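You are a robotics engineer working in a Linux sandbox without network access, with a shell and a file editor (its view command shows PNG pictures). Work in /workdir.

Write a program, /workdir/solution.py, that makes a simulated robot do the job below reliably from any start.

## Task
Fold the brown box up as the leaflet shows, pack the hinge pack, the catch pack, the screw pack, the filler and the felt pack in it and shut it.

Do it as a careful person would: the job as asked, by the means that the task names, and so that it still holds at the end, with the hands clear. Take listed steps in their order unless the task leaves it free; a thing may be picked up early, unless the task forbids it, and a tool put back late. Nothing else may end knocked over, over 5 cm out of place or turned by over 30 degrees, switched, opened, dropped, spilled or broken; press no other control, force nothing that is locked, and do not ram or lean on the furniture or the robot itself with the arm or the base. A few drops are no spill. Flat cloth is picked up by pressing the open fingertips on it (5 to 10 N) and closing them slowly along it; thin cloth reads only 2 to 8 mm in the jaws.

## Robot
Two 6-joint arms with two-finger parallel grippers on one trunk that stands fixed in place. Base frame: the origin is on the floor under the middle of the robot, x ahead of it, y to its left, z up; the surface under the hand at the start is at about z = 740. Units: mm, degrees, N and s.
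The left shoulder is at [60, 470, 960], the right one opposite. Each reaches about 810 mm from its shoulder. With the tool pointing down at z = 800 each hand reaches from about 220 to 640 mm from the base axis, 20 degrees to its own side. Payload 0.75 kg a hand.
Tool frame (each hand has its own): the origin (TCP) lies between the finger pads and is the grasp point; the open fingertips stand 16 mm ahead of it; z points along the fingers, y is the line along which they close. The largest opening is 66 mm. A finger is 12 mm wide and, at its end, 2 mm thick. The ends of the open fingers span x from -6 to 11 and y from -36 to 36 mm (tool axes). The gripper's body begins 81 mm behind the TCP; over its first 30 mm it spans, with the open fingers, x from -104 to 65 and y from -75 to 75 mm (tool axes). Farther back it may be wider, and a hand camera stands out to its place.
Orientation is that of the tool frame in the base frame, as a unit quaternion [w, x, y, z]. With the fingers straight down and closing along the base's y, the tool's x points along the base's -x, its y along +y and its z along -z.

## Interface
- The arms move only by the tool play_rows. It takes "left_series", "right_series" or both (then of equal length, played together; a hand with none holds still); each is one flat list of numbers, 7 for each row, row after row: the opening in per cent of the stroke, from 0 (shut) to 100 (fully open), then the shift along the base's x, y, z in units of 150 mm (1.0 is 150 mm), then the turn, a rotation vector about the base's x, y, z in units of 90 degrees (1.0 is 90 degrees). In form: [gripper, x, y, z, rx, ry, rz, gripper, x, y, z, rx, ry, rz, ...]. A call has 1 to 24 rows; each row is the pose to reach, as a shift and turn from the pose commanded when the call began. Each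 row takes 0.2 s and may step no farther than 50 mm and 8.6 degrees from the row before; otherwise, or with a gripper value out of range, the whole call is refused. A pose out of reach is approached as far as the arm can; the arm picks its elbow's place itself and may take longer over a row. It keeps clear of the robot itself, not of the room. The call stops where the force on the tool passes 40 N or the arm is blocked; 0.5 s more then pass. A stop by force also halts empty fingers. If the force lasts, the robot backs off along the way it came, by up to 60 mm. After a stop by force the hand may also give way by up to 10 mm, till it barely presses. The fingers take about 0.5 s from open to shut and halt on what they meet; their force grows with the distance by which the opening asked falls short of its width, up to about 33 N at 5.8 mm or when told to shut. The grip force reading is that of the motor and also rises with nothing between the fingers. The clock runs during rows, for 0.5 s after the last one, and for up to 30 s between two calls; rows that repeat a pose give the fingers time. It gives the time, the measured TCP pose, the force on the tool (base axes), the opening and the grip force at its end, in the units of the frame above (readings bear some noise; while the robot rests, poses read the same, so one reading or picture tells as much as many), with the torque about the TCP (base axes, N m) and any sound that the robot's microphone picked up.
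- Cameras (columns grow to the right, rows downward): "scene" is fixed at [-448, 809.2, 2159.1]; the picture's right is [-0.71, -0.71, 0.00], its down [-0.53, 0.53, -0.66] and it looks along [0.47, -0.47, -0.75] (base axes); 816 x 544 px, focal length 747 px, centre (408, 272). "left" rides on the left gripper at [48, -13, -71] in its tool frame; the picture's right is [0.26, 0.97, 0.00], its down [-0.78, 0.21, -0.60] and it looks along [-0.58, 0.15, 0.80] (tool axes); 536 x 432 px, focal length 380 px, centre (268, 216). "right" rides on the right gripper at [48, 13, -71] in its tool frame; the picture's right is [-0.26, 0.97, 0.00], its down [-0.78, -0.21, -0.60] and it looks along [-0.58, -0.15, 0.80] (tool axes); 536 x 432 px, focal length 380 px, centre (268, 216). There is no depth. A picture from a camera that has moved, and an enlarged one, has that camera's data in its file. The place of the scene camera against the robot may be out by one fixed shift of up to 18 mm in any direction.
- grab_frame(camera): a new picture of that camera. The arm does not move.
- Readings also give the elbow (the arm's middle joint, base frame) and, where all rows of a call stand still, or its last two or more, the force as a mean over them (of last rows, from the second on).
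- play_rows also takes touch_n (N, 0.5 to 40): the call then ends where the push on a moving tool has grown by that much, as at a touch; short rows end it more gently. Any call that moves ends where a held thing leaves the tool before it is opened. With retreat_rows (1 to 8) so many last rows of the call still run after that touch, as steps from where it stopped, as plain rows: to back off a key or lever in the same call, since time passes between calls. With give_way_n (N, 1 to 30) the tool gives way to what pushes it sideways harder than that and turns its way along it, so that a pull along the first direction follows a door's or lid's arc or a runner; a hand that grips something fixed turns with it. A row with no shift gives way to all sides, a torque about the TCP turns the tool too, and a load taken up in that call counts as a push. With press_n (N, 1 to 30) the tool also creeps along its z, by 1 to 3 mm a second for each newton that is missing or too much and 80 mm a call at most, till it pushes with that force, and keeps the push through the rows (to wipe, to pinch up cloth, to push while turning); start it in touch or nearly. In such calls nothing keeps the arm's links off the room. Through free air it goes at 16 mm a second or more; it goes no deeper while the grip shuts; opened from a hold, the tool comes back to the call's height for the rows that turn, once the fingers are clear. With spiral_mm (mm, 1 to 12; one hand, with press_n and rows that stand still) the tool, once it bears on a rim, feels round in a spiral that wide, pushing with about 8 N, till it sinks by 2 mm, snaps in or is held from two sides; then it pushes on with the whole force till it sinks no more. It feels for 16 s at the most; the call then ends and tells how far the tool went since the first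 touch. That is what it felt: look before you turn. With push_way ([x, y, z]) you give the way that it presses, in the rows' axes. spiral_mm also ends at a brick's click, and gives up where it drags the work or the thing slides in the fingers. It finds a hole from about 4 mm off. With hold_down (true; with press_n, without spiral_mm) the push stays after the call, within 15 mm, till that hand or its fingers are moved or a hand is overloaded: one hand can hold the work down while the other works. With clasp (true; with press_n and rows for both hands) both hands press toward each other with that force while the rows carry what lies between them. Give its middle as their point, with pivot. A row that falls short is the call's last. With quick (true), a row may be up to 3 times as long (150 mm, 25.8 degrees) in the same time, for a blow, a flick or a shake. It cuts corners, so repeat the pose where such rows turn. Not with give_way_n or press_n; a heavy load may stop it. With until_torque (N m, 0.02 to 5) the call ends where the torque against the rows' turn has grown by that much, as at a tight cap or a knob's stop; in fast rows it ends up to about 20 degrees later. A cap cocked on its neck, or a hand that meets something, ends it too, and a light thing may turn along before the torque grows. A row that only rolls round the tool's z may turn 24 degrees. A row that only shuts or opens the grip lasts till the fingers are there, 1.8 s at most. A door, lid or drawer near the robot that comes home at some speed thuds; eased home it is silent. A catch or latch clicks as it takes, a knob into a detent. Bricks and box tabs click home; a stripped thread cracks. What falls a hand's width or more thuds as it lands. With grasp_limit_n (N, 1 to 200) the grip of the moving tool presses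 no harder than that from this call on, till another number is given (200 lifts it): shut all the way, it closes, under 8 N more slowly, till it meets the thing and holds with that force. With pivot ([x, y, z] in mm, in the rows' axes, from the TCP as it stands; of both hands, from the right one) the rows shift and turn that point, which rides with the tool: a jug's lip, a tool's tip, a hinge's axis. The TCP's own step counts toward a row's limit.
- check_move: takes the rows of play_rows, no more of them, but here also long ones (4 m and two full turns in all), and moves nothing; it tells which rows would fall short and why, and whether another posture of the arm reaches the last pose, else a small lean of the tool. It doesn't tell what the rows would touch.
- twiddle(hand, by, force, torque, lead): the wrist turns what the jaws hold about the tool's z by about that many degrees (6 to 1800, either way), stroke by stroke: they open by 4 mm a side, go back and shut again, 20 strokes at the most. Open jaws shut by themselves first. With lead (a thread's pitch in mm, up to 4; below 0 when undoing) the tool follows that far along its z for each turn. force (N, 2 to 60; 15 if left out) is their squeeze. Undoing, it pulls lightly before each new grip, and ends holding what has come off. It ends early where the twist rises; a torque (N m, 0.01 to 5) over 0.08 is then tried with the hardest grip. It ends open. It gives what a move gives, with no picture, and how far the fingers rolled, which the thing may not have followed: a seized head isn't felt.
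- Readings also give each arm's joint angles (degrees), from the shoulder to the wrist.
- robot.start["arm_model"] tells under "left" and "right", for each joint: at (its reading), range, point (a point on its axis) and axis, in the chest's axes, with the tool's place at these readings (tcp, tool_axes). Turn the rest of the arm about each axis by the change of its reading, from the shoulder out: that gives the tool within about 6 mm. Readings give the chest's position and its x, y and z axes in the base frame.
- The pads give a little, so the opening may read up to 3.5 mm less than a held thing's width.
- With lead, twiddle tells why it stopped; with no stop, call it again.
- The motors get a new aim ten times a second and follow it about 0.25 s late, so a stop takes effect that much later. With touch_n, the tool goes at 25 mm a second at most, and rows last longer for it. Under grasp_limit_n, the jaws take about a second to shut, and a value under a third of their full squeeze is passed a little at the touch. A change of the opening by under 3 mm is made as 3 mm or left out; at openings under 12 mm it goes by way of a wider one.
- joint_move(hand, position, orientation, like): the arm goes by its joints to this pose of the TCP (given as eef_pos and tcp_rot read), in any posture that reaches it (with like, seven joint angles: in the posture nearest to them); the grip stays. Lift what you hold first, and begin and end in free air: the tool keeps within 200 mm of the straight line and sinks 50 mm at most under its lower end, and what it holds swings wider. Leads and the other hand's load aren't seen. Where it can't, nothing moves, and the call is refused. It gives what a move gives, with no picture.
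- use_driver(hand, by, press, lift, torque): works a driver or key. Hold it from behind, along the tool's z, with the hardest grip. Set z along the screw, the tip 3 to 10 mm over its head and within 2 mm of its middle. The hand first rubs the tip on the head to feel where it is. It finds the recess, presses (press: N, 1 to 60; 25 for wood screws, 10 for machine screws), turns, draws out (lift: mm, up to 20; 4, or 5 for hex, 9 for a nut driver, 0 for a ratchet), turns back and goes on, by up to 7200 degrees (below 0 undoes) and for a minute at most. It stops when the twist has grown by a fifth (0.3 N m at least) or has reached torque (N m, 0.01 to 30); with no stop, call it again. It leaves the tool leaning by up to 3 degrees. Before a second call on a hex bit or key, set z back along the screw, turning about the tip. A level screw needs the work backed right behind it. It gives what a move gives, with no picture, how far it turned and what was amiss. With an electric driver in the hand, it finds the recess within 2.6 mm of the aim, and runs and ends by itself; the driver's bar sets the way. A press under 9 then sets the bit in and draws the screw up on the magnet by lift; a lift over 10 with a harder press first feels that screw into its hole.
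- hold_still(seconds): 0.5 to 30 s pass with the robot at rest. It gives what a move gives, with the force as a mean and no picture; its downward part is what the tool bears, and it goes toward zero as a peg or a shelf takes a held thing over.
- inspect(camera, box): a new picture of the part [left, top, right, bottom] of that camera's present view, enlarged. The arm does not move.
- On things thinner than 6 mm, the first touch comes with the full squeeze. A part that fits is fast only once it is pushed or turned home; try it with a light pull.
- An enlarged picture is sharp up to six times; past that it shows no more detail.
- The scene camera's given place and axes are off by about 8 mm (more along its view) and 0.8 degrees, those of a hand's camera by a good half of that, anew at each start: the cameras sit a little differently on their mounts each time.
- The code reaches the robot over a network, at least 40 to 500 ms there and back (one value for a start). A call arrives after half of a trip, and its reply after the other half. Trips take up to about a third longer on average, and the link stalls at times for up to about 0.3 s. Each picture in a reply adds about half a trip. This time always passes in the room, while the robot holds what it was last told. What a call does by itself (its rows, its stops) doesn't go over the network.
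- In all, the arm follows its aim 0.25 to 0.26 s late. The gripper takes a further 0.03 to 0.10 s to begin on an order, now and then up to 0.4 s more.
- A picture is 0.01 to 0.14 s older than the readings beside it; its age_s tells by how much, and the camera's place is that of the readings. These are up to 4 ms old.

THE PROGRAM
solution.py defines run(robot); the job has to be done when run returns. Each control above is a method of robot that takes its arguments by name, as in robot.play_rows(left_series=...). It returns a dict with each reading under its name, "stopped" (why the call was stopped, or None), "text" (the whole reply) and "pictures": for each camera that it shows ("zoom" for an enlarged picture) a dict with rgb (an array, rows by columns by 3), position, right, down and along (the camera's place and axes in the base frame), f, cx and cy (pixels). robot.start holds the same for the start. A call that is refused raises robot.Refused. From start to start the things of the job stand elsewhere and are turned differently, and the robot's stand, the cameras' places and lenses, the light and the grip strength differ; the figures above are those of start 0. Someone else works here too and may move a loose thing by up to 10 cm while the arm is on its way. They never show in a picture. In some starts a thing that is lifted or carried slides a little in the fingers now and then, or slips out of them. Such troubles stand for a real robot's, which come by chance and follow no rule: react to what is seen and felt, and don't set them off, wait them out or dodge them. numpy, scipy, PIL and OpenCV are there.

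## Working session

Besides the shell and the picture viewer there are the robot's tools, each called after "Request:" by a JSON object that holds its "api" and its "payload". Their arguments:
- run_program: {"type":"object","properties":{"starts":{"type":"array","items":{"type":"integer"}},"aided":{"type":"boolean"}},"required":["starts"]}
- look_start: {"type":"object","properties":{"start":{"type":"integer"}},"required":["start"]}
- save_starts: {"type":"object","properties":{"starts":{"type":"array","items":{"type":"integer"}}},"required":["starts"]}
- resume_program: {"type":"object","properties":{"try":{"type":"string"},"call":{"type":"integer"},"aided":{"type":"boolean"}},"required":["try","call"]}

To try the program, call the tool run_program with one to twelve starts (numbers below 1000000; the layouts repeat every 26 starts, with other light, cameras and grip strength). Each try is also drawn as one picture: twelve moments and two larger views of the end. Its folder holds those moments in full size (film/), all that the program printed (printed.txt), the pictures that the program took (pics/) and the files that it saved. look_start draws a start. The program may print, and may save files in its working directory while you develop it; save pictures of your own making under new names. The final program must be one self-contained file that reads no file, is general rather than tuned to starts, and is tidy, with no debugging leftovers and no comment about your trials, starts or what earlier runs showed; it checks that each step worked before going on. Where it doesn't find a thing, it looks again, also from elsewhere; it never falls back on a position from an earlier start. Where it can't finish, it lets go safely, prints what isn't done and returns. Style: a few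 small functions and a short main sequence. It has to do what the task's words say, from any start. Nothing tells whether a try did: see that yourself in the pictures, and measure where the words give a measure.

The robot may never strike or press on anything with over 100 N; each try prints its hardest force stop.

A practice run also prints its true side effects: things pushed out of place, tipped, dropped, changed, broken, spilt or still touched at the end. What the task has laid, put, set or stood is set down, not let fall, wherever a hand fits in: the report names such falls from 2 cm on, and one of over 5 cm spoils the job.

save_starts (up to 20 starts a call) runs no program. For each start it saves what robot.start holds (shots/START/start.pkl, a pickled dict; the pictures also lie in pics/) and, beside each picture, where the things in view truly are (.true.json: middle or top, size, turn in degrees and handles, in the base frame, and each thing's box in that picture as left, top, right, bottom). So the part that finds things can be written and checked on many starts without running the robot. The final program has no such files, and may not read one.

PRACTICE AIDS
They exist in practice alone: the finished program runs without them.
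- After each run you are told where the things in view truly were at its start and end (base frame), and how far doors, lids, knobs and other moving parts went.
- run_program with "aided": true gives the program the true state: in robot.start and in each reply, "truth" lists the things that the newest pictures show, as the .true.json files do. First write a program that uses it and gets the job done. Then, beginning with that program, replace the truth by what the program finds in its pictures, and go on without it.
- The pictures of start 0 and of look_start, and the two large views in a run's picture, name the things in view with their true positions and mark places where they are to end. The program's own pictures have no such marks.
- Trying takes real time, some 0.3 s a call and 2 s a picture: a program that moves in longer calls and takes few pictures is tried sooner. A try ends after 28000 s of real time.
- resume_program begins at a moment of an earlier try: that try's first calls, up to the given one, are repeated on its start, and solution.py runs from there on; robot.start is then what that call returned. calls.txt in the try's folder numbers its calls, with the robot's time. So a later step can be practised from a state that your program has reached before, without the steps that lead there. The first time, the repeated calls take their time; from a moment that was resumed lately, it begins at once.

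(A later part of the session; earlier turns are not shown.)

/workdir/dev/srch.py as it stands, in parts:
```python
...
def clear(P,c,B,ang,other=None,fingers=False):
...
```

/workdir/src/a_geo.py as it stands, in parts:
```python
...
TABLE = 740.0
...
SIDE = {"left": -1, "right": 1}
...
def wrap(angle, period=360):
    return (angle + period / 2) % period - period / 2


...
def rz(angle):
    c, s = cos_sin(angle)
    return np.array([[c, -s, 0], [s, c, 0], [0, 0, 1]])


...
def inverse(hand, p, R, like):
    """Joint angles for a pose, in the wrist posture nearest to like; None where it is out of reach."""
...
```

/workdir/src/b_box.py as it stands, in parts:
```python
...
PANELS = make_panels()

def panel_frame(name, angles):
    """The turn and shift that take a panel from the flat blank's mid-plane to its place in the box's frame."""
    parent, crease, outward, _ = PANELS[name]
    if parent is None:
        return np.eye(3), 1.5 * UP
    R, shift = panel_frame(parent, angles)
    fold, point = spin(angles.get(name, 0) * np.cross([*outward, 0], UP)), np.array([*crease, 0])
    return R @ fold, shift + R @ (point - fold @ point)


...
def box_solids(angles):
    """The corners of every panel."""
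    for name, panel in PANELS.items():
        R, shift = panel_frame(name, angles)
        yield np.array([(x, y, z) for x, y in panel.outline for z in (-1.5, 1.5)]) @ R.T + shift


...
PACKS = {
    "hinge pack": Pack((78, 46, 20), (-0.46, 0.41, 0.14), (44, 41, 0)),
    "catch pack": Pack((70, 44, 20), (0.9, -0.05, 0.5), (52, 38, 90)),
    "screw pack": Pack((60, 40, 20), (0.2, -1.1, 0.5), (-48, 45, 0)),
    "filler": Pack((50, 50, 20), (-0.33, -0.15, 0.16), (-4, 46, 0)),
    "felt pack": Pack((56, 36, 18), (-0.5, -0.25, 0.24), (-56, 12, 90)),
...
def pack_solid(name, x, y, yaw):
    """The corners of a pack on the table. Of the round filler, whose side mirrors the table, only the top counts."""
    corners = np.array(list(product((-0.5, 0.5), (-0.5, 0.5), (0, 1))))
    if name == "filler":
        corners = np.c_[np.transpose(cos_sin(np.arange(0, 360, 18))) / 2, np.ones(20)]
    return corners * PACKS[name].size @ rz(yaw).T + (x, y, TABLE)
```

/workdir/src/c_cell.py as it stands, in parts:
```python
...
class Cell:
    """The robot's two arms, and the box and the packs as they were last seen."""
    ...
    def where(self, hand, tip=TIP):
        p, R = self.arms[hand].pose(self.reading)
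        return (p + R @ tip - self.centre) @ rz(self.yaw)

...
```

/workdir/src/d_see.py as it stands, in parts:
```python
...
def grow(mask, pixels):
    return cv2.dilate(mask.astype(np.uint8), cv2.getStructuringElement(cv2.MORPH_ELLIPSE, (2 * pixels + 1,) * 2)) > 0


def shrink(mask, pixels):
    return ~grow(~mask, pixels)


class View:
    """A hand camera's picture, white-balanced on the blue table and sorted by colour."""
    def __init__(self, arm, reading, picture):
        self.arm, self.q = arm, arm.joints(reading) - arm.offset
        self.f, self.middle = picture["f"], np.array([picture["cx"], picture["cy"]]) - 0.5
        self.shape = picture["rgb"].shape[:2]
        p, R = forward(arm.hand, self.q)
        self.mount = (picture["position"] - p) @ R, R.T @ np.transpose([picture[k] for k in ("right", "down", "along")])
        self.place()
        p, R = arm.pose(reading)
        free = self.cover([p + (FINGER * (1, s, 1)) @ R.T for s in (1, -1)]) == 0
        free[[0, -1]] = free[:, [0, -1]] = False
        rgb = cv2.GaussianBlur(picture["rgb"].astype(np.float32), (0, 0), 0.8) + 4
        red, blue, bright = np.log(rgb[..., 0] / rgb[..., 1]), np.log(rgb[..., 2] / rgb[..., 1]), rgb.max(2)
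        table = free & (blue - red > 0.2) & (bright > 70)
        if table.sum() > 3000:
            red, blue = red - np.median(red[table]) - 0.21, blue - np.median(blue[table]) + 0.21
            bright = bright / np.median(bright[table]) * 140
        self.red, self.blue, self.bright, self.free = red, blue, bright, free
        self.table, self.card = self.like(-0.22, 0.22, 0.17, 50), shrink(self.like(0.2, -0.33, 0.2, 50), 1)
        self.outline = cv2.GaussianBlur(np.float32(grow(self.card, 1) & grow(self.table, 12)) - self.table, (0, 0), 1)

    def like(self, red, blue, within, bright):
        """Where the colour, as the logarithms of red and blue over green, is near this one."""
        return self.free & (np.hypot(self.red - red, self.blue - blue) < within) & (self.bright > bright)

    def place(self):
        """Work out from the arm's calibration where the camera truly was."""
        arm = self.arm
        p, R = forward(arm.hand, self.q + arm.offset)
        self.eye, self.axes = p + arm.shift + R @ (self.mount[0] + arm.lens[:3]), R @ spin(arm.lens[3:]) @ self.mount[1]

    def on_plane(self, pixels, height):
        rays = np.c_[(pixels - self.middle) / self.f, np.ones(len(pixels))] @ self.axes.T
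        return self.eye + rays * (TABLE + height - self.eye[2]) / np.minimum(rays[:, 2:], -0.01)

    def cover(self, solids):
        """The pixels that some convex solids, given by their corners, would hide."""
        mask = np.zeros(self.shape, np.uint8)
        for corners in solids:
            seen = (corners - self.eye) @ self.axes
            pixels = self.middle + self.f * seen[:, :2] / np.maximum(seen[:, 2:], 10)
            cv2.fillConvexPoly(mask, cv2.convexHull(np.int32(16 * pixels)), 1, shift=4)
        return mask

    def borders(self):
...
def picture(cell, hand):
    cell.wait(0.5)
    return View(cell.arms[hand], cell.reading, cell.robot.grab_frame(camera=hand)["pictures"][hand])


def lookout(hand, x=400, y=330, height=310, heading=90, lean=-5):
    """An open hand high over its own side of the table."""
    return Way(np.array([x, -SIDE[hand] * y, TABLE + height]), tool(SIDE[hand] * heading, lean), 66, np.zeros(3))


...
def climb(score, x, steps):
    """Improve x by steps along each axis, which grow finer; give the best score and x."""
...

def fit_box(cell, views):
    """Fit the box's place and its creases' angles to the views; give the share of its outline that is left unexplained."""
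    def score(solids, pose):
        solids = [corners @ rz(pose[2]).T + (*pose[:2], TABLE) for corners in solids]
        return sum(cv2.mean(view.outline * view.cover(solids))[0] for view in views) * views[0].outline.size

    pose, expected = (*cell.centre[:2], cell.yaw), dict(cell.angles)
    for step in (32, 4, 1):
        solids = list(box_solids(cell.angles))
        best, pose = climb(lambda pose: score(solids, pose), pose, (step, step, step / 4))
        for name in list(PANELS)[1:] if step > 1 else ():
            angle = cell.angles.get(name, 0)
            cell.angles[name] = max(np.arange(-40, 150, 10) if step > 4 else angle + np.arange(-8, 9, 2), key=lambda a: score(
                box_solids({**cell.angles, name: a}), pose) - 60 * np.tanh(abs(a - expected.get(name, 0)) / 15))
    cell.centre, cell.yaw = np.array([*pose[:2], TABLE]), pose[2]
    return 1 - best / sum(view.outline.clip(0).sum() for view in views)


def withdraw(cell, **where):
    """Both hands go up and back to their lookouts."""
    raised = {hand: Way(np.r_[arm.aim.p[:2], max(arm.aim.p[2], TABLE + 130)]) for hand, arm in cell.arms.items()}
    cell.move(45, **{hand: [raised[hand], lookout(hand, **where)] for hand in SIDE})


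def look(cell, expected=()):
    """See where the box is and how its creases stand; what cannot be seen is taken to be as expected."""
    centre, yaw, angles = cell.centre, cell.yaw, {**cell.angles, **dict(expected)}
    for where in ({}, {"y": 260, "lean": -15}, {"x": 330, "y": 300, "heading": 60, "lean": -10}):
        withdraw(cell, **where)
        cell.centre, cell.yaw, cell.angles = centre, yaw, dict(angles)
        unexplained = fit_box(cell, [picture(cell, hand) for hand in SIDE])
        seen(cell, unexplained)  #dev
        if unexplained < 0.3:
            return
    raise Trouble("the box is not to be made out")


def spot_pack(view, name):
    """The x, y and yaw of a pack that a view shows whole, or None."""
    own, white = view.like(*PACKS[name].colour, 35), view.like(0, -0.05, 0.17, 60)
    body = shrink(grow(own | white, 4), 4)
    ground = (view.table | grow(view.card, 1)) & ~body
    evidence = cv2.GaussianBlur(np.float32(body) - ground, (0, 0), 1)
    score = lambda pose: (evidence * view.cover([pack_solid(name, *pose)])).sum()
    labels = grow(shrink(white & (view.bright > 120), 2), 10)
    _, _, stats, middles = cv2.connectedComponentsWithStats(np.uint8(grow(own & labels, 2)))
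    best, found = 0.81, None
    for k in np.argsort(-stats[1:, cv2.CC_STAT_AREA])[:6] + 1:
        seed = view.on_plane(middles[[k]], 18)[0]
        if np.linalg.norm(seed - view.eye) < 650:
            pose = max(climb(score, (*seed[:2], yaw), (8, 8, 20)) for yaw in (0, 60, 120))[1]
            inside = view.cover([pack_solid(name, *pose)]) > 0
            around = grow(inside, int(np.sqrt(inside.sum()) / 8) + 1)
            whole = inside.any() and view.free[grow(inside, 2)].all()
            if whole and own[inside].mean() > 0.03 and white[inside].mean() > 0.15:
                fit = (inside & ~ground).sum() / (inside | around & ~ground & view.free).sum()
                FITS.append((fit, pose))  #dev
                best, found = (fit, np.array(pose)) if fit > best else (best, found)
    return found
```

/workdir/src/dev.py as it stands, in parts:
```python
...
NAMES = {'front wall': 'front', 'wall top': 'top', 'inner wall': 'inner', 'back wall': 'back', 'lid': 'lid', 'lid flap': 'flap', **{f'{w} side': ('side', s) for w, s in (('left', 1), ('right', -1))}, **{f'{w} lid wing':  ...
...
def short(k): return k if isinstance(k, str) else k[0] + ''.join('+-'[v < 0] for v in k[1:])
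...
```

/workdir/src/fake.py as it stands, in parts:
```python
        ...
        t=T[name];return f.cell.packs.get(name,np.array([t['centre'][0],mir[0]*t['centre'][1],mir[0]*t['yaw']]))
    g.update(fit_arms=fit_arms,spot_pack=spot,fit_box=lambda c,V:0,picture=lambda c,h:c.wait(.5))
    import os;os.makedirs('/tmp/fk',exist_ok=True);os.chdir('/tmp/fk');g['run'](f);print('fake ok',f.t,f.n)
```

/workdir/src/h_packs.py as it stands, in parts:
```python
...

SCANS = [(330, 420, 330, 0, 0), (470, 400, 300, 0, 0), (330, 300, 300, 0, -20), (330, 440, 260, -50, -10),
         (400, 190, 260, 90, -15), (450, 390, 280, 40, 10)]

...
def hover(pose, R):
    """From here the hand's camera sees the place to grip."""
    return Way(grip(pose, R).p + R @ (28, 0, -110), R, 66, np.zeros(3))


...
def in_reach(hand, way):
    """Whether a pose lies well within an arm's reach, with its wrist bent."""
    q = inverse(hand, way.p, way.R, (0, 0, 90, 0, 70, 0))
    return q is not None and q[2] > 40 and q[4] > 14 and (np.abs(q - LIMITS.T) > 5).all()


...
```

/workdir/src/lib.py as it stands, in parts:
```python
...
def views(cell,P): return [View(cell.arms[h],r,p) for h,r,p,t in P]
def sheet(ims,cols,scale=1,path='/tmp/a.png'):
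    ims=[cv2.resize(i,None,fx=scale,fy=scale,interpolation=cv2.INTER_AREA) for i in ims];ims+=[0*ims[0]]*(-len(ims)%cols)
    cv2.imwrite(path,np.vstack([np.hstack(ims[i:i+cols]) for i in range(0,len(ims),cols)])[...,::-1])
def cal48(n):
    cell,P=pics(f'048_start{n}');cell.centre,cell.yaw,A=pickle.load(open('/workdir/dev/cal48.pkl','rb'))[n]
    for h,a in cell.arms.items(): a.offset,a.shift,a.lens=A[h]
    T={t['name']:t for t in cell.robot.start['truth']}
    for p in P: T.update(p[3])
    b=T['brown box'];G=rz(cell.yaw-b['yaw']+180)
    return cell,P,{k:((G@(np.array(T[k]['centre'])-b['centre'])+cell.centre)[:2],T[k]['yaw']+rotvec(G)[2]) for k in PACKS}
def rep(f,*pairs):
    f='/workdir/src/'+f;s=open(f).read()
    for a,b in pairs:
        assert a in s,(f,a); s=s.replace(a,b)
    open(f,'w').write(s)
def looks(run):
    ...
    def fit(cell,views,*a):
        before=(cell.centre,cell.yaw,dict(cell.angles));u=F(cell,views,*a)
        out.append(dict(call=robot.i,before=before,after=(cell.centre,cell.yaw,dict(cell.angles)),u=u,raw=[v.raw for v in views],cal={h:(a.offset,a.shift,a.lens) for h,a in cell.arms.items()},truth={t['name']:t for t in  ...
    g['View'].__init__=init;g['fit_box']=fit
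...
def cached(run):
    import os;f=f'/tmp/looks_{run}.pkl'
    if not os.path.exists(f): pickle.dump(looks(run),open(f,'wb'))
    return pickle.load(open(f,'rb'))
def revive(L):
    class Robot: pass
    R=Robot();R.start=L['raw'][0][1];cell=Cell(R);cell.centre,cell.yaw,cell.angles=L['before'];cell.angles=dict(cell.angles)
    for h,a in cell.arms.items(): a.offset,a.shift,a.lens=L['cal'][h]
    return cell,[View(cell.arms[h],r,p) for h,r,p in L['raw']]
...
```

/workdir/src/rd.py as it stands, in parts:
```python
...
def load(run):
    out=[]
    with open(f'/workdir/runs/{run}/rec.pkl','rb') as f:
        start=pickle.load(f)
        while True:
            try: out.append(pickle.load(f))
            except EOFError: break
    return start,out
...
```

View /tmp/a.png

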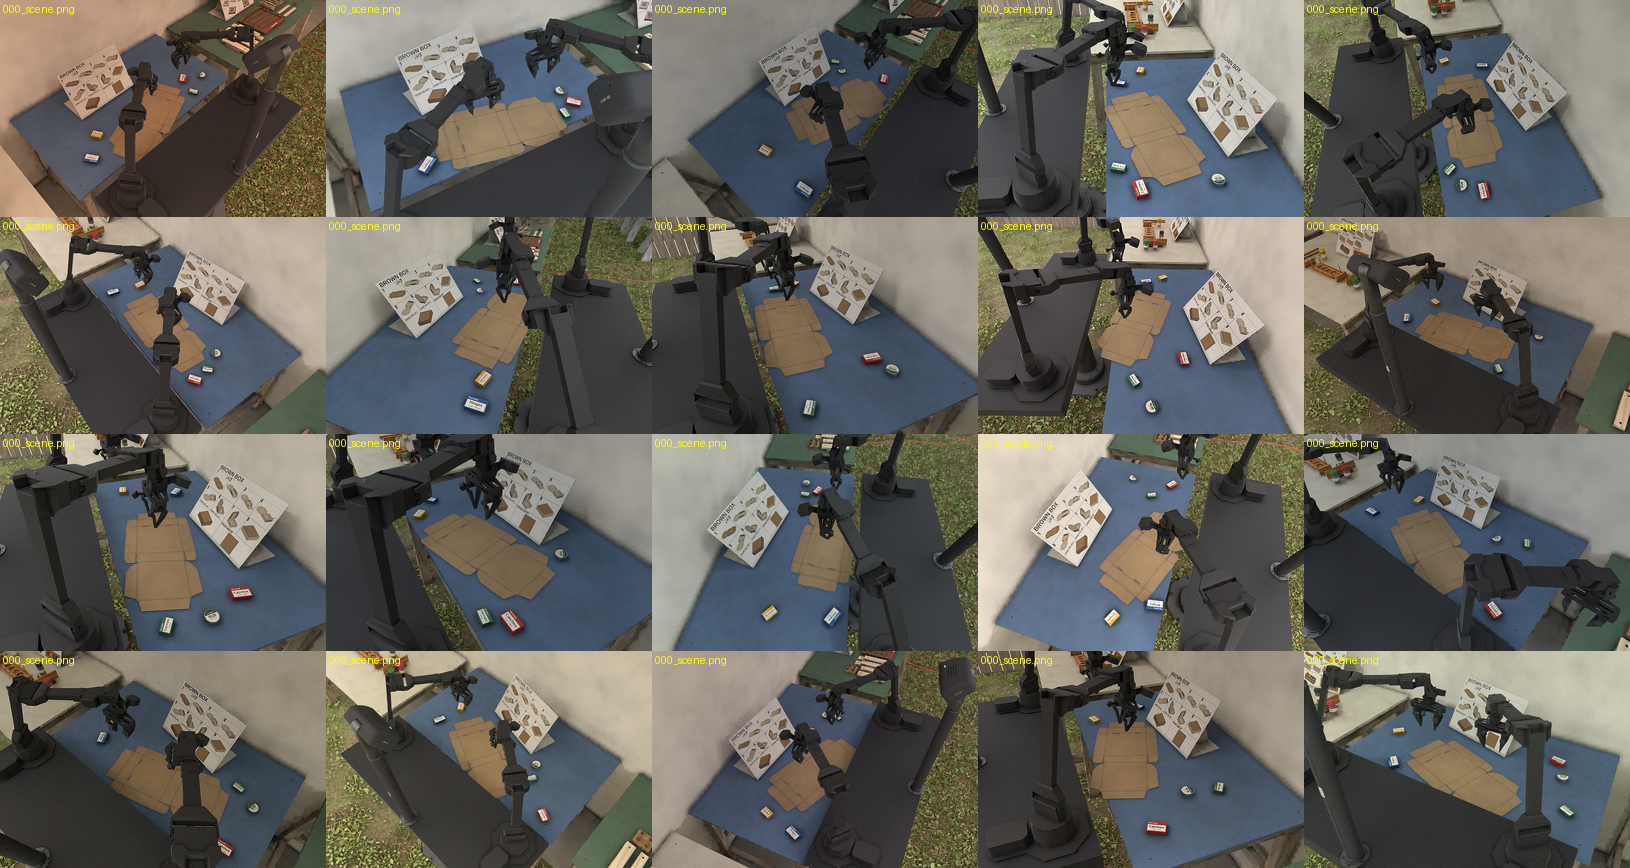

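```bash
cd /workdir/src && cat > /tmp/v2.py <<'E'
exec(open('/workdir/src/lib.py').read())
for r in sys.argv[1:]: cached(r)
E
(python3 /tmp/v2.py 049_start0 049_start2 049_start4 049_start7 & python3 /tmp/v2.py 049_start12 049_start14 049_start9; wait)
python3 - <<'E'
exec(open('/workdir/src/lib.py').read())
rep('d_see.py',("""        self.outline = cv2.GaussianBlur(np.float32(grow(self.card, 1) & grow(self.table, 12)) - self.table, (0, 0), 1)
""","""        self.outline = grow(self.card, 1) & grow(self.table, 12)
        other = free & (bright > 35) & ~self.like(0.2, -0.33, 0.2, 0)
        self.evidence = cv2.GaussianBlur(np.float32(grow(self.card, 1)) - np.maximum(self.table, np.float32(0.6) * other), (0, 0), 1)
"""),('''def fit_box(cell, views):
    """Fit the box's place and its creases' angles to the views; give the share of its outline that is left unexplained."""
    def score(solids, pose):
        solids = [corners @ rz(pose[2]).T + (*pose[:2], TABLE) for corners in solids]
        return sum(cv2.mean(view.outline * view.cover(solids))[0] for view in views) * views[0].outline.size

    pose, expected = (*cell.centre[:2], cell.yaw), dict(cell.angles)
    for step in (32, 4, 1):
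        solids = list(box_solids(cell.angles))
        best, pose = climb(lambda pose: score(solids, pose), pose, (step, step, step / 4))
        for name in list(PANELS)[1:] if step > 1 else ():
            angle = cell.angles.get(name, 0)
            cell.angles[name] = max(np.arange(-40, 150, 10) if step > 4 else angle + np.arange(-8, 9, 2), key=lambda a: score(
                box_solids({**cell.angles, name: a}), pose) - 60 * np.tanh(abs(a - expected.get(name, 0)) / 15))
    cell.centre, cell.yaw = np.array([*pose[:2], TABLE]), pose[2]
    return 1 - best / sum(view.outline.clip(0).sum() for view in views)
''','''def fit_box(cell, views):
    """Fit the box's place and its creases' angles to the views; give the share of its outline that is left unexplained."""
    def covers(solids, pose):
        solids = [corners @ rz(pose[2]).T + (*pose[:2], TABLE) for corners in solids]
        return [(view, view.cover(solids)) for view in views]

    def score(solids, pose):
        return sum(cv2.mean(view.evidence * cover)[0] * cover.size for view, cover in covers(solids, pose))

    def fit(first_step):
        pose, angles = (*cell.centre[:2], cell.yaw), dict(cell.angles)
        for step, fine in ((first_step, False), (4, True), (1, None)):
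            solids = list(box_solids(angles))
            best, pose = climb(lambda pose: score(solids, pose), pose, (step, step, step / 4))
            for name in list(PANELS)[1:] if fine is not None else ():
                options = angles.get(name, 0) + np.arange(-8, 9, 2) if fine else np.arange(-40, 150, 10)
                angles[name] = max(options, key=lambda a: score(box_solids({**angles, name: a}), pose)
                                   - 60 * np.tanh(abs(a - cell.angles.get(name, 0)) / 15))
        return best, pose, angles

    _, pose, cell.angles = max(fit(0), fit(32), key=lambda result: result[0])
    cell.centre, cell.yaw = np.array([*pose[:2], TABLE]), pose[2]
    wrong = sum(np.where(cover, view.table, view.outline).sum() for view, cover in covers(box_solids(cell.angles), pose))
    return wrong / sum(view.outline.sum() for view in views)
'''))
E
cat > /tmp/v3.py <<'E'
exec(open('/workdir/src/lib.py').read())
def true_angles(T,m):
    out={}
    for n,t in T.items():
        if 'now' in t:
            k=NAMES[n[10:]]
            if m and not isinstance(k,str): k=(k[0],-k[1],*k[2:])
            out[k]=t['now']
    return out
for run in sys.argv[1:]:
    L,raw=cached(run);A={}
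    for l in L:
        cell,V=revive(l);t=time.time();u=fit_box(cell,V);b=l['truth']['brown box'];m=-1 if l['mirror'] else 1;T=true_angles(l['truth'],l['mirror'])
        print(run[-2:],l['call'],'%.2f %.1fs'%(u,time.time()-t),(cell.centre[:2]-np.array(b['centre'][:2])*(1,m)).round(1),round(wrap(cell.yaw-m*b['yaw'],180),1),' '.join(f"{short(k)}={a:.0f}/{T.get(k,np.nan):.0f}" for k,a in cell.angles.items() if (abs(a-T[k])>4 if k in T else abs(a)>4 and abs(a-88)>8)))
E
python3 /tmp/v3.py 049_start1 > /tmp/o1 & python3 /tmp/v3.py 049_start0 ; wait; cat /tmp/o1
```

```text
t0 174 0.03 4.1s [ 3.  -2.9] 0.0 
t0 183 0.03 4.3s [ 1.2 -3.5] -0.8 
t0 192 0.04 4.2s [ 1. -4.] -0.4 
t0 201 0.04 4.2s [ 1. -4.] -0.3 
t0 210 0.03 4.2s [ 1.5 -3.2] 0.1 
t0 219 0.04 2.6s [ 0.5 -3. ] -0.2 
t0 257 0.04 2.5s [ 1.  -3.5] -0.3 
t0 266 0.04 2.7s [ 1.8 -4.5] 0.1 
t0 303 0.04 3.4s [ 1.8 -3.5] -0.4 ear++=-40/nan ear-+=-22/nan
t0 320 0.05 2.7s [ 1.2 -4.2] -0.4 ear++=-38/nan ear--=-24/nan
t0 338 0.05 3.7s [ 2.  -3.8] -0.1 ear++=-38/nan
t0 355 0.04 3.8s [ 1.8 -3.8] -0.2 ear++=-38/nan
t0 373 0.04 4.1s [ 1.5 -4.2] 0.1 
t0 405 0.12 3.4s [3.8 1. ] -0.4 front=118/51 top=-2/55 inner=0/38 flap=-48/0 wing+=-16/0
t0 410 0.10 3.5s [ 2.8 -0.2] -0.3 front=56/51 top=88/55 inner=110/38 wing+=-20/0
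t0 415 0.24 2.8s [0.8 0.8] -0.6 front=118/nan top=-8/55 inner=0/38 wing+=-8/0 ear++=78/nan side-=120/nan
t1 151 0.08 2.9s [6.1 4.9] 0.2 
t1 160 0.08 2.8s [6.  4.5] 0.6 
t1 169 0.08 3.1s [6.2 4.8] 1.0 
t1 178 0.08 2.7s [6.2 5. ] 0.7 
t1 213 0.08 3.2s [6.2 4.5] 0.9 
t1 222 0.08 4.1s [6.5 4. ] 0.4 wing-=8/0
t1 231 0.08 4.2s [6.2 4.5] 0.8 wing-=6/0
t1 264 0.07 4.2s [6.8 4.2] 0.1 ear++=-40/nan ear+-=-40/nan
t1 279 0.07 4.1s [7.  4.2] 0.4 ear++=-40/nan
t1 296 0.09 4.1s [7.  5.2] 0.5 ear++=-40/nan wing-=8/0
t1 313 0.08 4.2s [6.8 4. ] 0.0 ear++=-38/nan
t1 331 0.08 4.2s [7.8 4.5] 1.0 
t1 375 0.09 4.2s [8.  3.5] 0.9 
t1 387 0.09 4.1s [7.5 4.5] 0.9 
t1 403 0.09 4.2s [7.2 4.2] 0.5 flap=4/-0 ear-+=-34/90
t1 449 0.09 4.1s [8.2 3.8] 0.6 wing-=6/0
t1 462 0.05 4.1s [5.2 5.2] 0.4 front=96/90 side-=84/90 wing-=8/nan ear-+=98/90 ear--=-48/nan
t1 489 0.05 4.0s [4.5 5.8] 0.8 front=94/90 side-=82/90 wing-=8/nan ear-+=98/90 ear--=-48/nan
t1 501 0.05 3.5s [5.5 5. ] 0.9 front=94/90 top=90/86 side-=84/90 wing-=16/nan ear-+=96/90 ear--=-44/nan
t1 529 0.11 2.7s [5.  5.5] 1.0 front=94/90 top=90/86 side-=122/90 wing-=16/nan ear-+=96/90 ear--=6/nan
t1 544 0.12 2.6s [4.5 5.2] 1.0 top=90/85 inner=90/94 flap=10/1 side-=134/90 wing-=18/nan ear-+=148/90
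t1 575 0.10 3.3s [5.8 5.2] 0.6 front=100/90 top=22/85 inner=90/94 side-=94/90 wing-=12/nan ear-+=148/90
```

```bash
cd /workdir/src && python3 - <<'E'
exec(open('/workdir/src/lib.py').read())
rep('b_box.py',('''def panel_frame(name, angles):''','''def limb(name):
    """The wall by which a panel hangs on the base."""
    return name if PANELS[name].parent in ("base", None) else limb(PANELS[name].parent)


def panel_frame(name, angles):'''))
rep('d_see.py',('def fit_box(cell, views):','def fit_box(cell, views, creases):'),
("Fit the box's place and its creases' angles to the views","Fit the box's place and these creases' angles to the views"),
('for step, fine in ((first_step, False), (4, True), (1, None)):','for step, span in ((first_step, 190), (4, 8), (1, 0)):'),
('''            for name in list(PANELS)[1:] if fine is not None else ():
                options = angles.get(name, 0) + np.arange(-8, 9, 2) if fine else np.arange(-40, 150, 10)
                angles[name] = max(options, key=lambda a: score(box_solids({**angles, name: a}), pose)
''','''            for name in creases:
                options = angles.get(name, 0) + np.arange(-span, span + 1, 10 if span > 8 else 2)
                angles[name] = max(options[(options > -50) & (options < 150)], key=lambda a: score(box_solids({**angles, name: a}), pose)
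'''),
('''def look(cell, expected=()):
    """See where the box is and how its creases stand; what cannot be seen is taken to be as expected."""
    centre, yaw, angles = cell.centre, cell.yaw, {**cell.angles, **dict(expected)}
''','''def look(cell, expected):
    """See where the box is and how the limbs that were worked on stand; what is hidden is taken to be as expected."""
    centre, yaw, angles = cell.centre, cell.yaw, {**cell.angles, **expected}
    creases = [name for name in PANELS if limb(name) in map(limb, expected)]
'''),('fit_box(cell, [picture(cell, hand) for hand in SIDE])','fit_box(cell, [picture(cell, hand) for hand in SIDE], creases)'))
rep('fake.py',('fit_box=lambda c,V:0','fit_box=lambda c,V,k:0'))
rep('lib.py',('out.append(dict(call=robot.i,','out.append(dict(call=robot.i,args=a,'))
E
sed -i 's/cell,V=revive(l);t=time.time();u=fit_box(cell,V);/cell,V=revive(l);t=time.time();K=l.get("args") or [[k for k in PANELS if limb(k) in ((("side",1),("side",-1)) if l["call"]<(374 if "t0" in run else 332) else ("front",) if l["call"]<416 and "t0" in run or l["call"]<376 else ("back",))]];u=fit_box(cell,V,*K);/' /tmp/v3.py
python3 /tmp/v3.py 049_start1 > /tmp/o1 & python3 /tmp/v3.py 049_start0 | tail -9; wait; tail -15 /tmp/o1
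```

```text
t0 266 0.05 1.7s [ 2.5 -4.2] 0.0 
t0 303 0.04 2.2s [ 3.  -3.2] -0.7 ear++=-38/nan ear-+=-24/nan
t0 320 0.05 1.8s [ 1.  -4.2] -0.5 ear++=-38/nan ear--=-24/nan
t0 338 0.05 2.0s [ 2.  -3.8] -0.1 ear++=-38/nan
t0 355 0.04 1.4s [ 1.8 -3.8] -0.2 ear++=-38/nan
t0 373 0.04 1.5s [ 1.2 -4.2] 0.2 
t0 405 0.11 1.1s [1.8 0.2] -0.6 front=116/51 top=0/55 inner=0/38
t0 410 0.07 1.5s [ 1.8 -1. ] -0.8 top=82/55 inner=116/38
t0 415 0.28 1.1s [ 1.  -0.2] -0.5 front=118/nan top=-8/55 inner=-2/38
t1 264 0.07 1.8s [6.8 4.2] 0.1 ear++=-40/nan ear+-=-40/nan wing-=6/0
t1 279 0.09 1.4s [7.5 3.8] 0.3 ear++=-40/nan wing-=6/0
t1 296 0.09 1.3s [7.5 5. ] 0.3 ear++=-40/nan wing-=8/0
t1 313 0.08 1.9s [6.8 3.8] 0.0 ear++=-38/nan wing-=8/0
t1 331 0.08 1.4s [7.8 4.8] 0.9 wing-=8/0
t1 375 0.08 0.8s [8.2 3.5] 0.9 wing-=8/0
t1 387 0.09 1.2s [7.  4.2] 1.0 wing-=6/0
t1 403 0.09 1.2s [7. 4.] 0.5 flap=4/-0 ear-+=-32/90
t1 449 0.09 1.2s [8.2 3.8] 0.6 wing-=6/0 ear-+=-32/90
t1 462 0.06 1.2s [5.  4.8] 0.6 wing-=8/nan ear-+=-36/90
t1 489 0.05 1.2s [4.8 5.2] 0.8 side-=98/90 wing-=8/nan ear-+=-44/90 ear--=-44/nan
t1 501 0.04 1.1s [5.5 5. ] 0.9 top=90/86 side-=100/90 wing-=16/nan ear-+=-46/90 ear--=-44/nan
t1 529 0.13 1.2s [5.  5.2] 1.0 top=90/86 side-=100/90 wing-=12/nan ear-+=-46/90 ear--=-44/nan
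t1 544 0.17 1.2s [4.8 5.5] 0.9 top=90/85 inner=90/94 side-=62/90 wing-=10/nan ear-+=148/90 ear--=-44/nan
t1 575 0.12 1.3s [5.  4.8] 0.8 top=90/85 inner=90/94 side-=132/90 wing-=12/nan ear-+=148/90
```

```bash
cd /workdir/src && cat > /tmp/v4.py <<'E'
exec(open('/workdir/src/lib.py').read())
def view_of(r):
    class Robot: pass
    R=Robot();R.start=r[2];cell=Cell(R);a=cell.arms[r[1]];a.offset,a.shift,a.lens=r[4]
    return View(a,r[2],r[3])
if __name__=='__main__':
  ims=[]
  for run,name,hand in (('049_start7','felt pack','right'),('049_start9','felt pack','right'),('049_start2','hinge pack','left')):
    L,raw=cached(run)
    for r in raw[20:]:
        if r[1]!=hand: continue
        v=view_of(r);FITS.clear();p=spot_pack(v,name);t=r[5].get(name,{})
        print(run,r[0],p,t.get('centre'),t.get('yaw'),[(round(f,2),np.round(q)) for f,q in FITS]);ims.append(r[3]['rgb'])
  sheet(ims,6,.5)
E
python3 /tmp/v4.py
```

```text
049_start7 69 None [304.0, -437.0, 749.0] -122.0 []
049_start7 74 None [304.0, -437.0, 749.0] -122.0 [(np.float64(0.75), array([ 670., -405.,   92.]))]
049_start7 79 None [304.0, -437.0, 749.0] -122.0 []
049_start7 84 None [304.0, -437.0, 749.0] -122.0 []
049_start7 90 None [304.0, -437.0, 749.0] -122.0 []
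049_start7 95 None [304.0, -437.0, 749.0] -122.0 []
049_start9 69 None [285.0, -221.0, 749.0] 53.0 []
049_start9 74 None [285.0, -221.0, 749.0] 53.0 []
049_start9 79 None [285.0, -221.0, 749.0] 53.0 []
049_start9 84 None [285.0, -221.0, 749.0] 53.0 []
049_start9 90 None [285.0, -221.0, 749.0] 53.0 []
049_start9 95 None [285.0, -221.0, 749.0] 53.0 []
049_start2 67 None [289.0, 433.0, 750.0] 8.0 []
049_start2 72 None [289.0, 433.0, 750.0] 8.0 []
049_start2 77 None [289.0, 433.0, 750.0] 8.0 []
049_start2 82 None [289.0, 433.0, 750.0] 8.0 []
049_start2 88 None [289.0, 433.0, 750.0] 8.0 []
049_start2 93 None [289.0, 433.0, 750.0] 8.0 []
```

View /tmp/a.png

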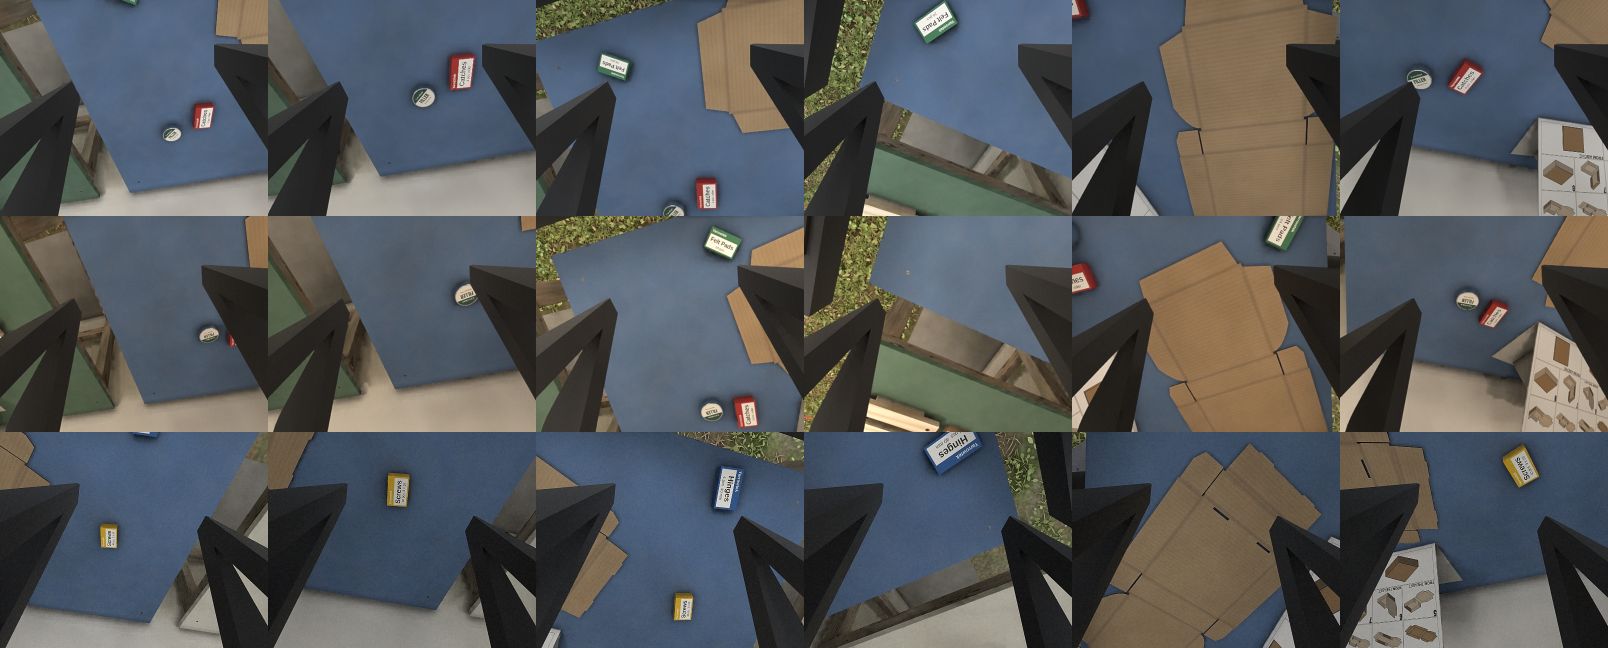

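```bash
cd /workdir/src && cat > /tmp/v5.py <<'E'
__name__='x';exec(open('/tmp/v4.py').read())
ims=[]
for run,name,call in (('049_start7','felt pack',79),('049_start9','felt pack',79),('049_start2','hinge pack',77)):
    L,raw=cached(run);r=[r for r in raw if r[0]==call][0];view=view_of(r)
    own, white = view.like(*PACKS[name].colour, 35), view.like(0, -0.05, 0.17, 60)
    labels = grow(shrink(white & (view.bright > 120), 2), 10)
    _, _, stats, middles = cv2.connectedComponentsWithStats(np.uint8(grow(own & labels, 2)))
    body = shrink(grow(own | white, 4), 4);ground = (view.table | grow(view.card, 1)) & ~body
    evidence = cv2.GaussianBlur(np.float32(body) - ground, (0, 0), 1);score = lambda pose: (evidence * view.cover([pack_solid(name, *pose)])).sum()
    for k in np.argsort(-stats[1:, cv2.CC_STAT_AREA])[:6] + 1:
        seed = view.on_plane(middles[[k]], 18)[0];pose = max(climb(score, (*seed[:2], yaw), (8, 8, 20)) for yaw in (0, 60, 120))[1];inside = view.cover([pack_solid(name, *pose)]) > 0
        print(run,stats[k],seed,np.round(pose),view.free[grow(inside, 2)].all(),own[inside].mean(),white[inside].mean())
    im=r[3]['rgb']//2;im[view.table]=(0,0,90);im[own]=(255,0,0);im[white]=255;im[white&(view.bright<=120)]=(160,160,0);ims.append(im)
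sheet(ims,3)
E
python3 /tmp/v5.py
```

```text
049_start7 [ 122  104   71   55 1380] [ 305.16 -431.55  758.  ] [ 306. -436.   58.] False 0.2852818766553159 0.49867574725690506
049_start7 [259 413  13  14  86] [ 651.6  -414.92  758.  ] [ 684. -405.   20.] False 0.049429657794676805 0.6818757921419518
049_start9 [ 333   25   77   61 1385] [ 290.91 -220.62  758.  ] [ 290. -219.   53.] False 0.3380057343102899 0.5250079643198471
049_start9 [346 400  21   9 117] [ 662.23 -302.07  758.  ] [ 652. -305.   91.] True 0.023665382498624106 0.6268574573472757
049_start9 [365 394   6   6  26] [ 653.76 -286.59  758.  ] [ 652. -305.   88.] True 0.023548740416210297 0.6237677984665937
049_start2 [ 350   67   61   92 2110] [291.31 423.13 758.  ] [290. 430. 188.] False 0.32145157826927206 0.4850762293321881
```

View /tmp/a.png

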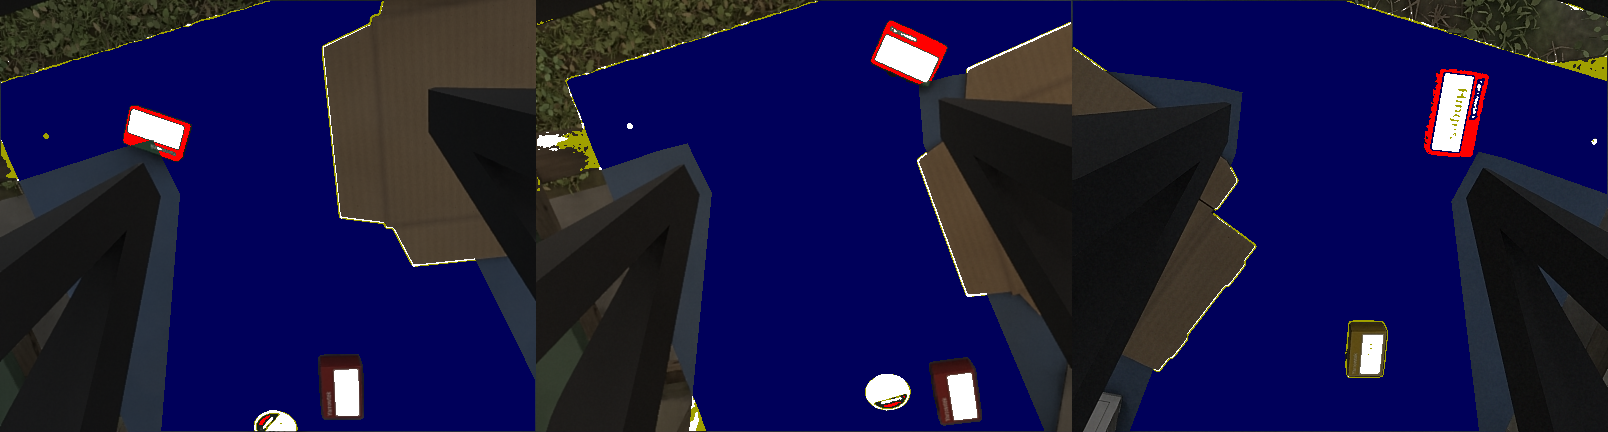

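```bash
cd /workdir/src && python3 - <<'E'
exec(open('/workdir/src/lib.py').read())
rep('d_see.py',('''    def cover(self, solids):
        """The pixels that some convex solids, given by their corners, would hide."""
        mask = np.zeros(self.shape, np.uint8)
        for corners in solids:
            seen = (corners - self.eye) @ self.axes
            pixels = self.middle + self.f * seen[:, :2] / np.maximum(seen[:, 2:], 10)
            cv2.fillConvexPoly(mask, cv2.convexHull(np.int32(16 * pixels)), 1, shift=4)
        return mask
''','''    def hull(self, corners):
        """The outline of a convex solid, in sixteenths of a pixel."""
        seen = (corners - self.eye) @ self.axes
        return cv2.convexHull(np.int32(16 * (self.middle + self.f * seen[:, :2] / np.maximum(seen[:, 2:], 10))))

    def cover(self, solids):
        """The pixels that some convex solids, given by their corners, would hide."""
        mask = np.zeros(self.shape, np.uint8)
        for corners in solids:
            cv2.fillConvexPoly(mask, self.hull(corners), 1, shift=4)
        return mask
'''),('''            inside = view.cover([pack_solid(name, *pose)]) > 0
''','''            solid = pack_solid(name, *pose)
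            inside = view.free & (view.cover([solid]) > 0)
'''),('''            whole = inside.any() and view.free[grow(inside, 2)].all()
            if whole and own''','''            in_view = inside.sum() > 0.85 * cv2.contourArea(view.hull(solid)) / 256
            if in_view and own'''),("that a view shows whole, or None","that a view shows almost whole, or None"))
E
cat > /tmp/v6.py <<'E'
__name__='x';exec(open('/tmp/v4.py').read())
good=[];bad=[]
def test(v,T,tag):
    for name in PACKS:
        FITS.clear();spot_pack(v,name)
        for f,p in FITS:
            d=np.linalg.norm(p[:2]-T[name][0]);a=0 if name=='filler' else abs(wrap(p[2]-T[name][1],180))
            (good if d<20 else bad).append((round(f,2),name,tag,round(d),round(a)))
for n in map(int,sys.argv[1:]):
    cell,P,T=cal48(n)
    for i,v in enumerate(views(cell,P)): test(v,T,(n,i))
print(len(good),'low',sorted(good)[:8]);print('off',sorted([g for g in good if g[0]>.81],key=lambda g:-g[3]-g[4])[:8]);print('bad',sorted(bad)[::-1][:10])
E
python3 /tmp/v6.py 0 2 3 5 > /tmp/o1 & python3 /tmp/v6.py 7 9 12 15 >/tmp/o2; wait; sed 's/np.float64//g' /tmp/o1 /tmp/o2
```

```text
181 low [((0.83), 'hinge pack', (5, 5), 5, 3), ((0.83), 'screw pack', (5, 30), 3, 0), ((0.83), 'screw pack', (5, 30), 4, 1), ((0.84), 'hinge pack', (5, 5), 6, 0), ((0.84), 'screw pack', (5, 28), 3, 2), ((0.85), 'hinge pack', (0, 5), 5, 2), ((0.85), 'hinge pack', (0, 5), 5, 2), ((0.87), 'screw pack', (5, 20), 4, 0)]
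off [((0.9), 'felt pack', (2, 0), 7, 4), ((0.83), 'hinge pack', (5, 5), 5, 3), ((0.85), 'hinge pack', (0, 5), 5, 2), ((0.85), 'hinge pack', (0, 5), 5, 2), ((0.96), 'felt pack', (2, 36), 6, 1), ((0.88), 'screw pack', (5, 26), 3, 4), ((0.9), 'hinge pack', (5, 28), 5, 2), ((0.95), 'hinge pack', (5, 34), 6, 1)]
bad [((0.84), 'filler', (5, 29), 122, 0), ((0.83), 'filler', (0, 18), 175, 0), ((0.8), 'filler', (5, 37), 133, 0), ((0.8), 'filler', (5, 37), 133, 0), ((0.8), 'filler', (5, 37), 133, 0), ((0.8), 'filler', (5, 37), 132, 0), ((0.79), 'filler', (5, 37), 133, 0), ((0.79), 'filler', (2, 33), 94, 0), ((0.79), 'filler', (0, 14), 168, 0), ((0.78), 'filler', (5, 36), 130, 0)]
183 low [((0.87), 'catch pack', (15, 29), 2, 1), ((0.87), 'screw pack', (9, 30), 2, 3), ((0.88), 'hinge pack', (9, 28), 4, 0), ((0.88), 'hinge pack', (12, 3), 4, 1), ((0.88), 'hinge pack', (12, 3), 4, 1), ((0.88), 'hinge pack', (12, 3), 4, 1), ((0.88), 'screw pack', (7, 30), 2, 1), ((0.88), 'screw pack', (15, 30), 1, 0)]
off [((0.93), 'felt pack', (15, 0), 6, 5), ((0.97), 'felt pack', (15, 15), 6, 5), ((0.97), 'felt pack', (15, 15), 5, 5), ((0.93), 'hinge pack', (9, 35), 8, 1), ((0.96), 'catch pack', (7, 15), 5, 2), ((0.96), 'felt pack', (7, 15), 6, 1), ((0.92), 'hinge pack', (7, 26), 4, 3), ((0.94), 'hinge pack', (7, 28), 5, 2)]
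bad [((0.85), 'felt pack', (15, 43), 116, 84), ((0.83), 'filler', (15, 27), 112, 0), ((0.8), 'filler', (15, 19), 130, 0), ((0.8), 'filler', (15, 19), 129, 0), ((0.8), 'filler', (12, 40), 107, 0), ((0.8), 'filler', (9, 22), 365, 0), ((0.79), 'filler', (9, 18), 362, 0), ((0.78), 'filler', (15, 21), 113, 0), ((0.78), 'filler', (12, 14), 117, 0), ((0.77), 'filler', (9, 13), 358, 0)]
```

```bash
cd /workdir/src && cat > /tmp/v7.py <<'E'
__name__='x';exec(open('/tmp/v4.py').read())
L,raw=cached('049_start7');V={r[1]:view_of(r) for r in raw[20:22]}
P={h:[] for h in SIDE}
for n in range(20):
    T={t['name']:t for t in json.load(open(f'/workdir/shots/{n}/pics/000_scene.true.json'))['things']}
    for k in PACKS:
        if k in T: c=T[k]['centre'];P['left'].append((k,c[0],abs(c[1])))
A=np.array([p[1:] for p in P['left']]);print(len(A),A.min(0),A.max(0))
rng=np.random.default_rng(0)
pts=np.vstack([A]*3+[A+rng.uniform(-70,70,A.shape) for _ in range(2)]);pts[:,0]=pts[:,0].clip(250,720)
v=V['left'];v.arm.offset=v.arm.shift*0;v.arm.offset=np.zeros(6);v.arm.shift=np.zeros(3)
free=shrink(v.free,1)
def seen(w):
    way=lookout('left',*w)
    if not in_reach('left',way): return None
    v.q=inverse('left',way.p,way.R,(0,0,90,0,70,0));v.place();ok=np.ones(len(pts),bool)
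    for d in ((0,0),(28,0),(-28,0),(0,28),(0,-28)):
        s=(np.c_[pts+d,np.full(len(pts),750)]-v.eye)@v.axes;px=(v.middle+v.f*s[:,:2]/s[:,2:]).astype(int)
        ok&=(px>=0).all(1)&(px<(536,432)).all(1)&free[px[:,1].clip(0,431),px[:,0].clip(0,535)]&(np.linalg.norm(s,axis=1)<570)
    return ok
C={w:seen(w) for w in product((300,340,380,420,460),(220,280,340,400,460,520),(300,330),(-30,0,30,60),(-20,-10,0))}
C={w:s for w,s in C.items() if s is not None};cnt=np.zeros(len(pts))
for i in range(7):
    w=max(C,key=lambda w:(C[w]*.1**cnt).sum());cnt+=C.pop(w);print(w,(cnt>0).mean().round(3),(cnt>1).mean().round(3))
print(pts[cnt<1])
E
python3 /tmp/v7.py
```

```text
100 [285. 210.] [724. 580.]
(380, 340, 330, 0, -20) 0.782 0.0
(300, 340, 330, 60, -20) 0.938 0.312
(460, 520, 330, 60, -20) 0.98 0.778
(340, 280, 330, 0, -20) 0.994 0.88
(380, 460, 330, 0, -20) 1.0 0.964
(380, 280, 330, 30, -20) 1.0 0.99
(380, 460, 330, 30, -20) 1.0 0.998
[]
```

```bash
cd /workdir/src && python3 - <<'E'
exec(open('/workdir/src/lib.py').read())
s=open('d_see.py').read();i=s.index('            solid = pack_solid(name, *pose)')
s=s[:i]+'''            solid = pack_solid(name, *pose)
            inside, area = view.free & (view.cover([solid]) > 0), cv2.contourArea(view.hull(solid)) / 256
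            around = grow(inside, int(np.sqrt(area) / 8) + 1) & view.free & ~inside
            if own[inside].sum() > 0.03 * area and white[inside].sum() > 0.15 * area:
                fit = (inside & ~ground).sum() / (max(area, inside.sum()) + (around & ~ground).sum())
                FITS.append((fit, pose))  #dev
                best, found = (fit, np.array(pose)) if fit > best else (best, found)
    return found
'''
open('d_see.py','w').write(s)
rep('h_packs.py',('''SCANS = [(330, 420, 330, 0, 0), (470, 400, 300, 0, 0), (330, 300, 300, 0, -20), (330, 440, 260, -50, -10),
         (400, 190, 260, 90, -15), (450, 390, 280, 40, 10)]''','''SCANS = [(380, 340, 330, 0, -20), (300, 340, 330, 60, -20), (460, 520, 330, 60, -20), (340, 280, 330, 0, -20),
         (380, 460, 330, 0, -20), (470, 400, 300, 0, 0), (400, 190, 260, 90, -15)]'''),('(28, 0, -110)','(44, 0, -110)'))
E
python3 /tmp/v6.py 0 2 3 5 > /tmp/o1 & python3 /tmp/v6.py 7 9 12 15 >/tmp/o2; wait; sed 's/np.float64//g' /tmp/o1 /tmp/o2 | grep -v ^off; python3 /tmp/v4.py | grep -v None | sed 's/np.float64//g'
```

```text
253 low [((0.27), 'hinge pack', (0, 4), 7, 5), ((0.29), 'filler', (2, 29), 2, 0), ((0.31), 'felt pack', (0, 17), 16, 89), ((0.37), 'filler', (5, 13), 3, 0), ((0.37), 'filler', (5, 13), 3, 0), ((0.37), 'filler', (5, 13), 3, 0), ((0.37), 'filler', (5, 13), 3, 0), ((0.38), 'felt pack', (3, 19), 16, 88)]
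bad [((0.8), 'filler', (5, 37), 133, 0), ((0.8), 'filler', (5, 37), 133, 0), ((0.8), 'filler', (5, 37), 133, 0), ((0.8), 'filler', (5, 37), 132, 0), ((0.79), 'filler', (5, 37), 133, 0), ((0.78), 'filler', (5, 36), 130, 0), ((0.78), 'filler', (5, 29), 122, 0), ((0.78), 'filler', (5, 19), 121, 0), ((0.76), 'filler', (5, 43), 125, 0), ((0.76), 'filler', (5, 42), 126, 0)]
243 low [((0.29), 'filler', (7, 21), 4, 0), ((0.36), 'hinge pack', (15, 28), 3, 1), ((0.37), 'hinge pack', (15, 28), 3, 1), ((0.4), 'catch pack', (7, 19), 5, 1), ((0.43), 'hinge pack', (12, 20), 5, 1), ((0.44), 'felt pack', (12, 41), 5, 0), ((0.44), 'hinge pack', (7, 4), 3, 3), ((0.45), 'hinge pack', (7, 4), 2, 0)]
bad [((0.83), 'filler', (15, 27), 112, 0), ((0.8), 'filler', (15, 19), 130, 0), ((0.8), 'filler', (15, 19), 129, 0), ((0.79), 'filler', (12, 40), 107, 0), ((0.78), 'filler', (15, 21), 113, 0), ((0.78), 'filler', (12, 14), 117, 0), ((0.77), 'filler', (9, 13), 358, 0), ((0.76), 'filler', (15, 33), 119, 0), ((0.76), 'filler', (9, 18), 362, 0), ((0.76), 'felt pack', (15, 42), 115, 37)]
049_start7 79 [ 306.16 -436.3    57.5 ] [304.0, -437.0, 749.0] -122.0 [((0.93), array([ 306., -436.,   58.]))]
049_start7 84 [ 305.78 -435.48   57.5 ] [304.0, -437.0, 749.0] -122.0 [((0.94), array([ 306., -435.,   58.]))]
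049_start9 79 [ 289.91 -218.87   53.12] [285.0, -221.0, 749.0] 53.0 [((0.96), array([ 290., -219.,   53.]))]
049_start2 77 [290.31 429.88 187.5 ] [289.0, 433.0, 750.0] 8.0 [((0.93), array([290., 430., 188.]))]
049_start2 82 [290.8  428.96 188.12] [289.0, 433.0, 750.0] 8.0 [((0.84), array([291., 429., 188.]))]
```

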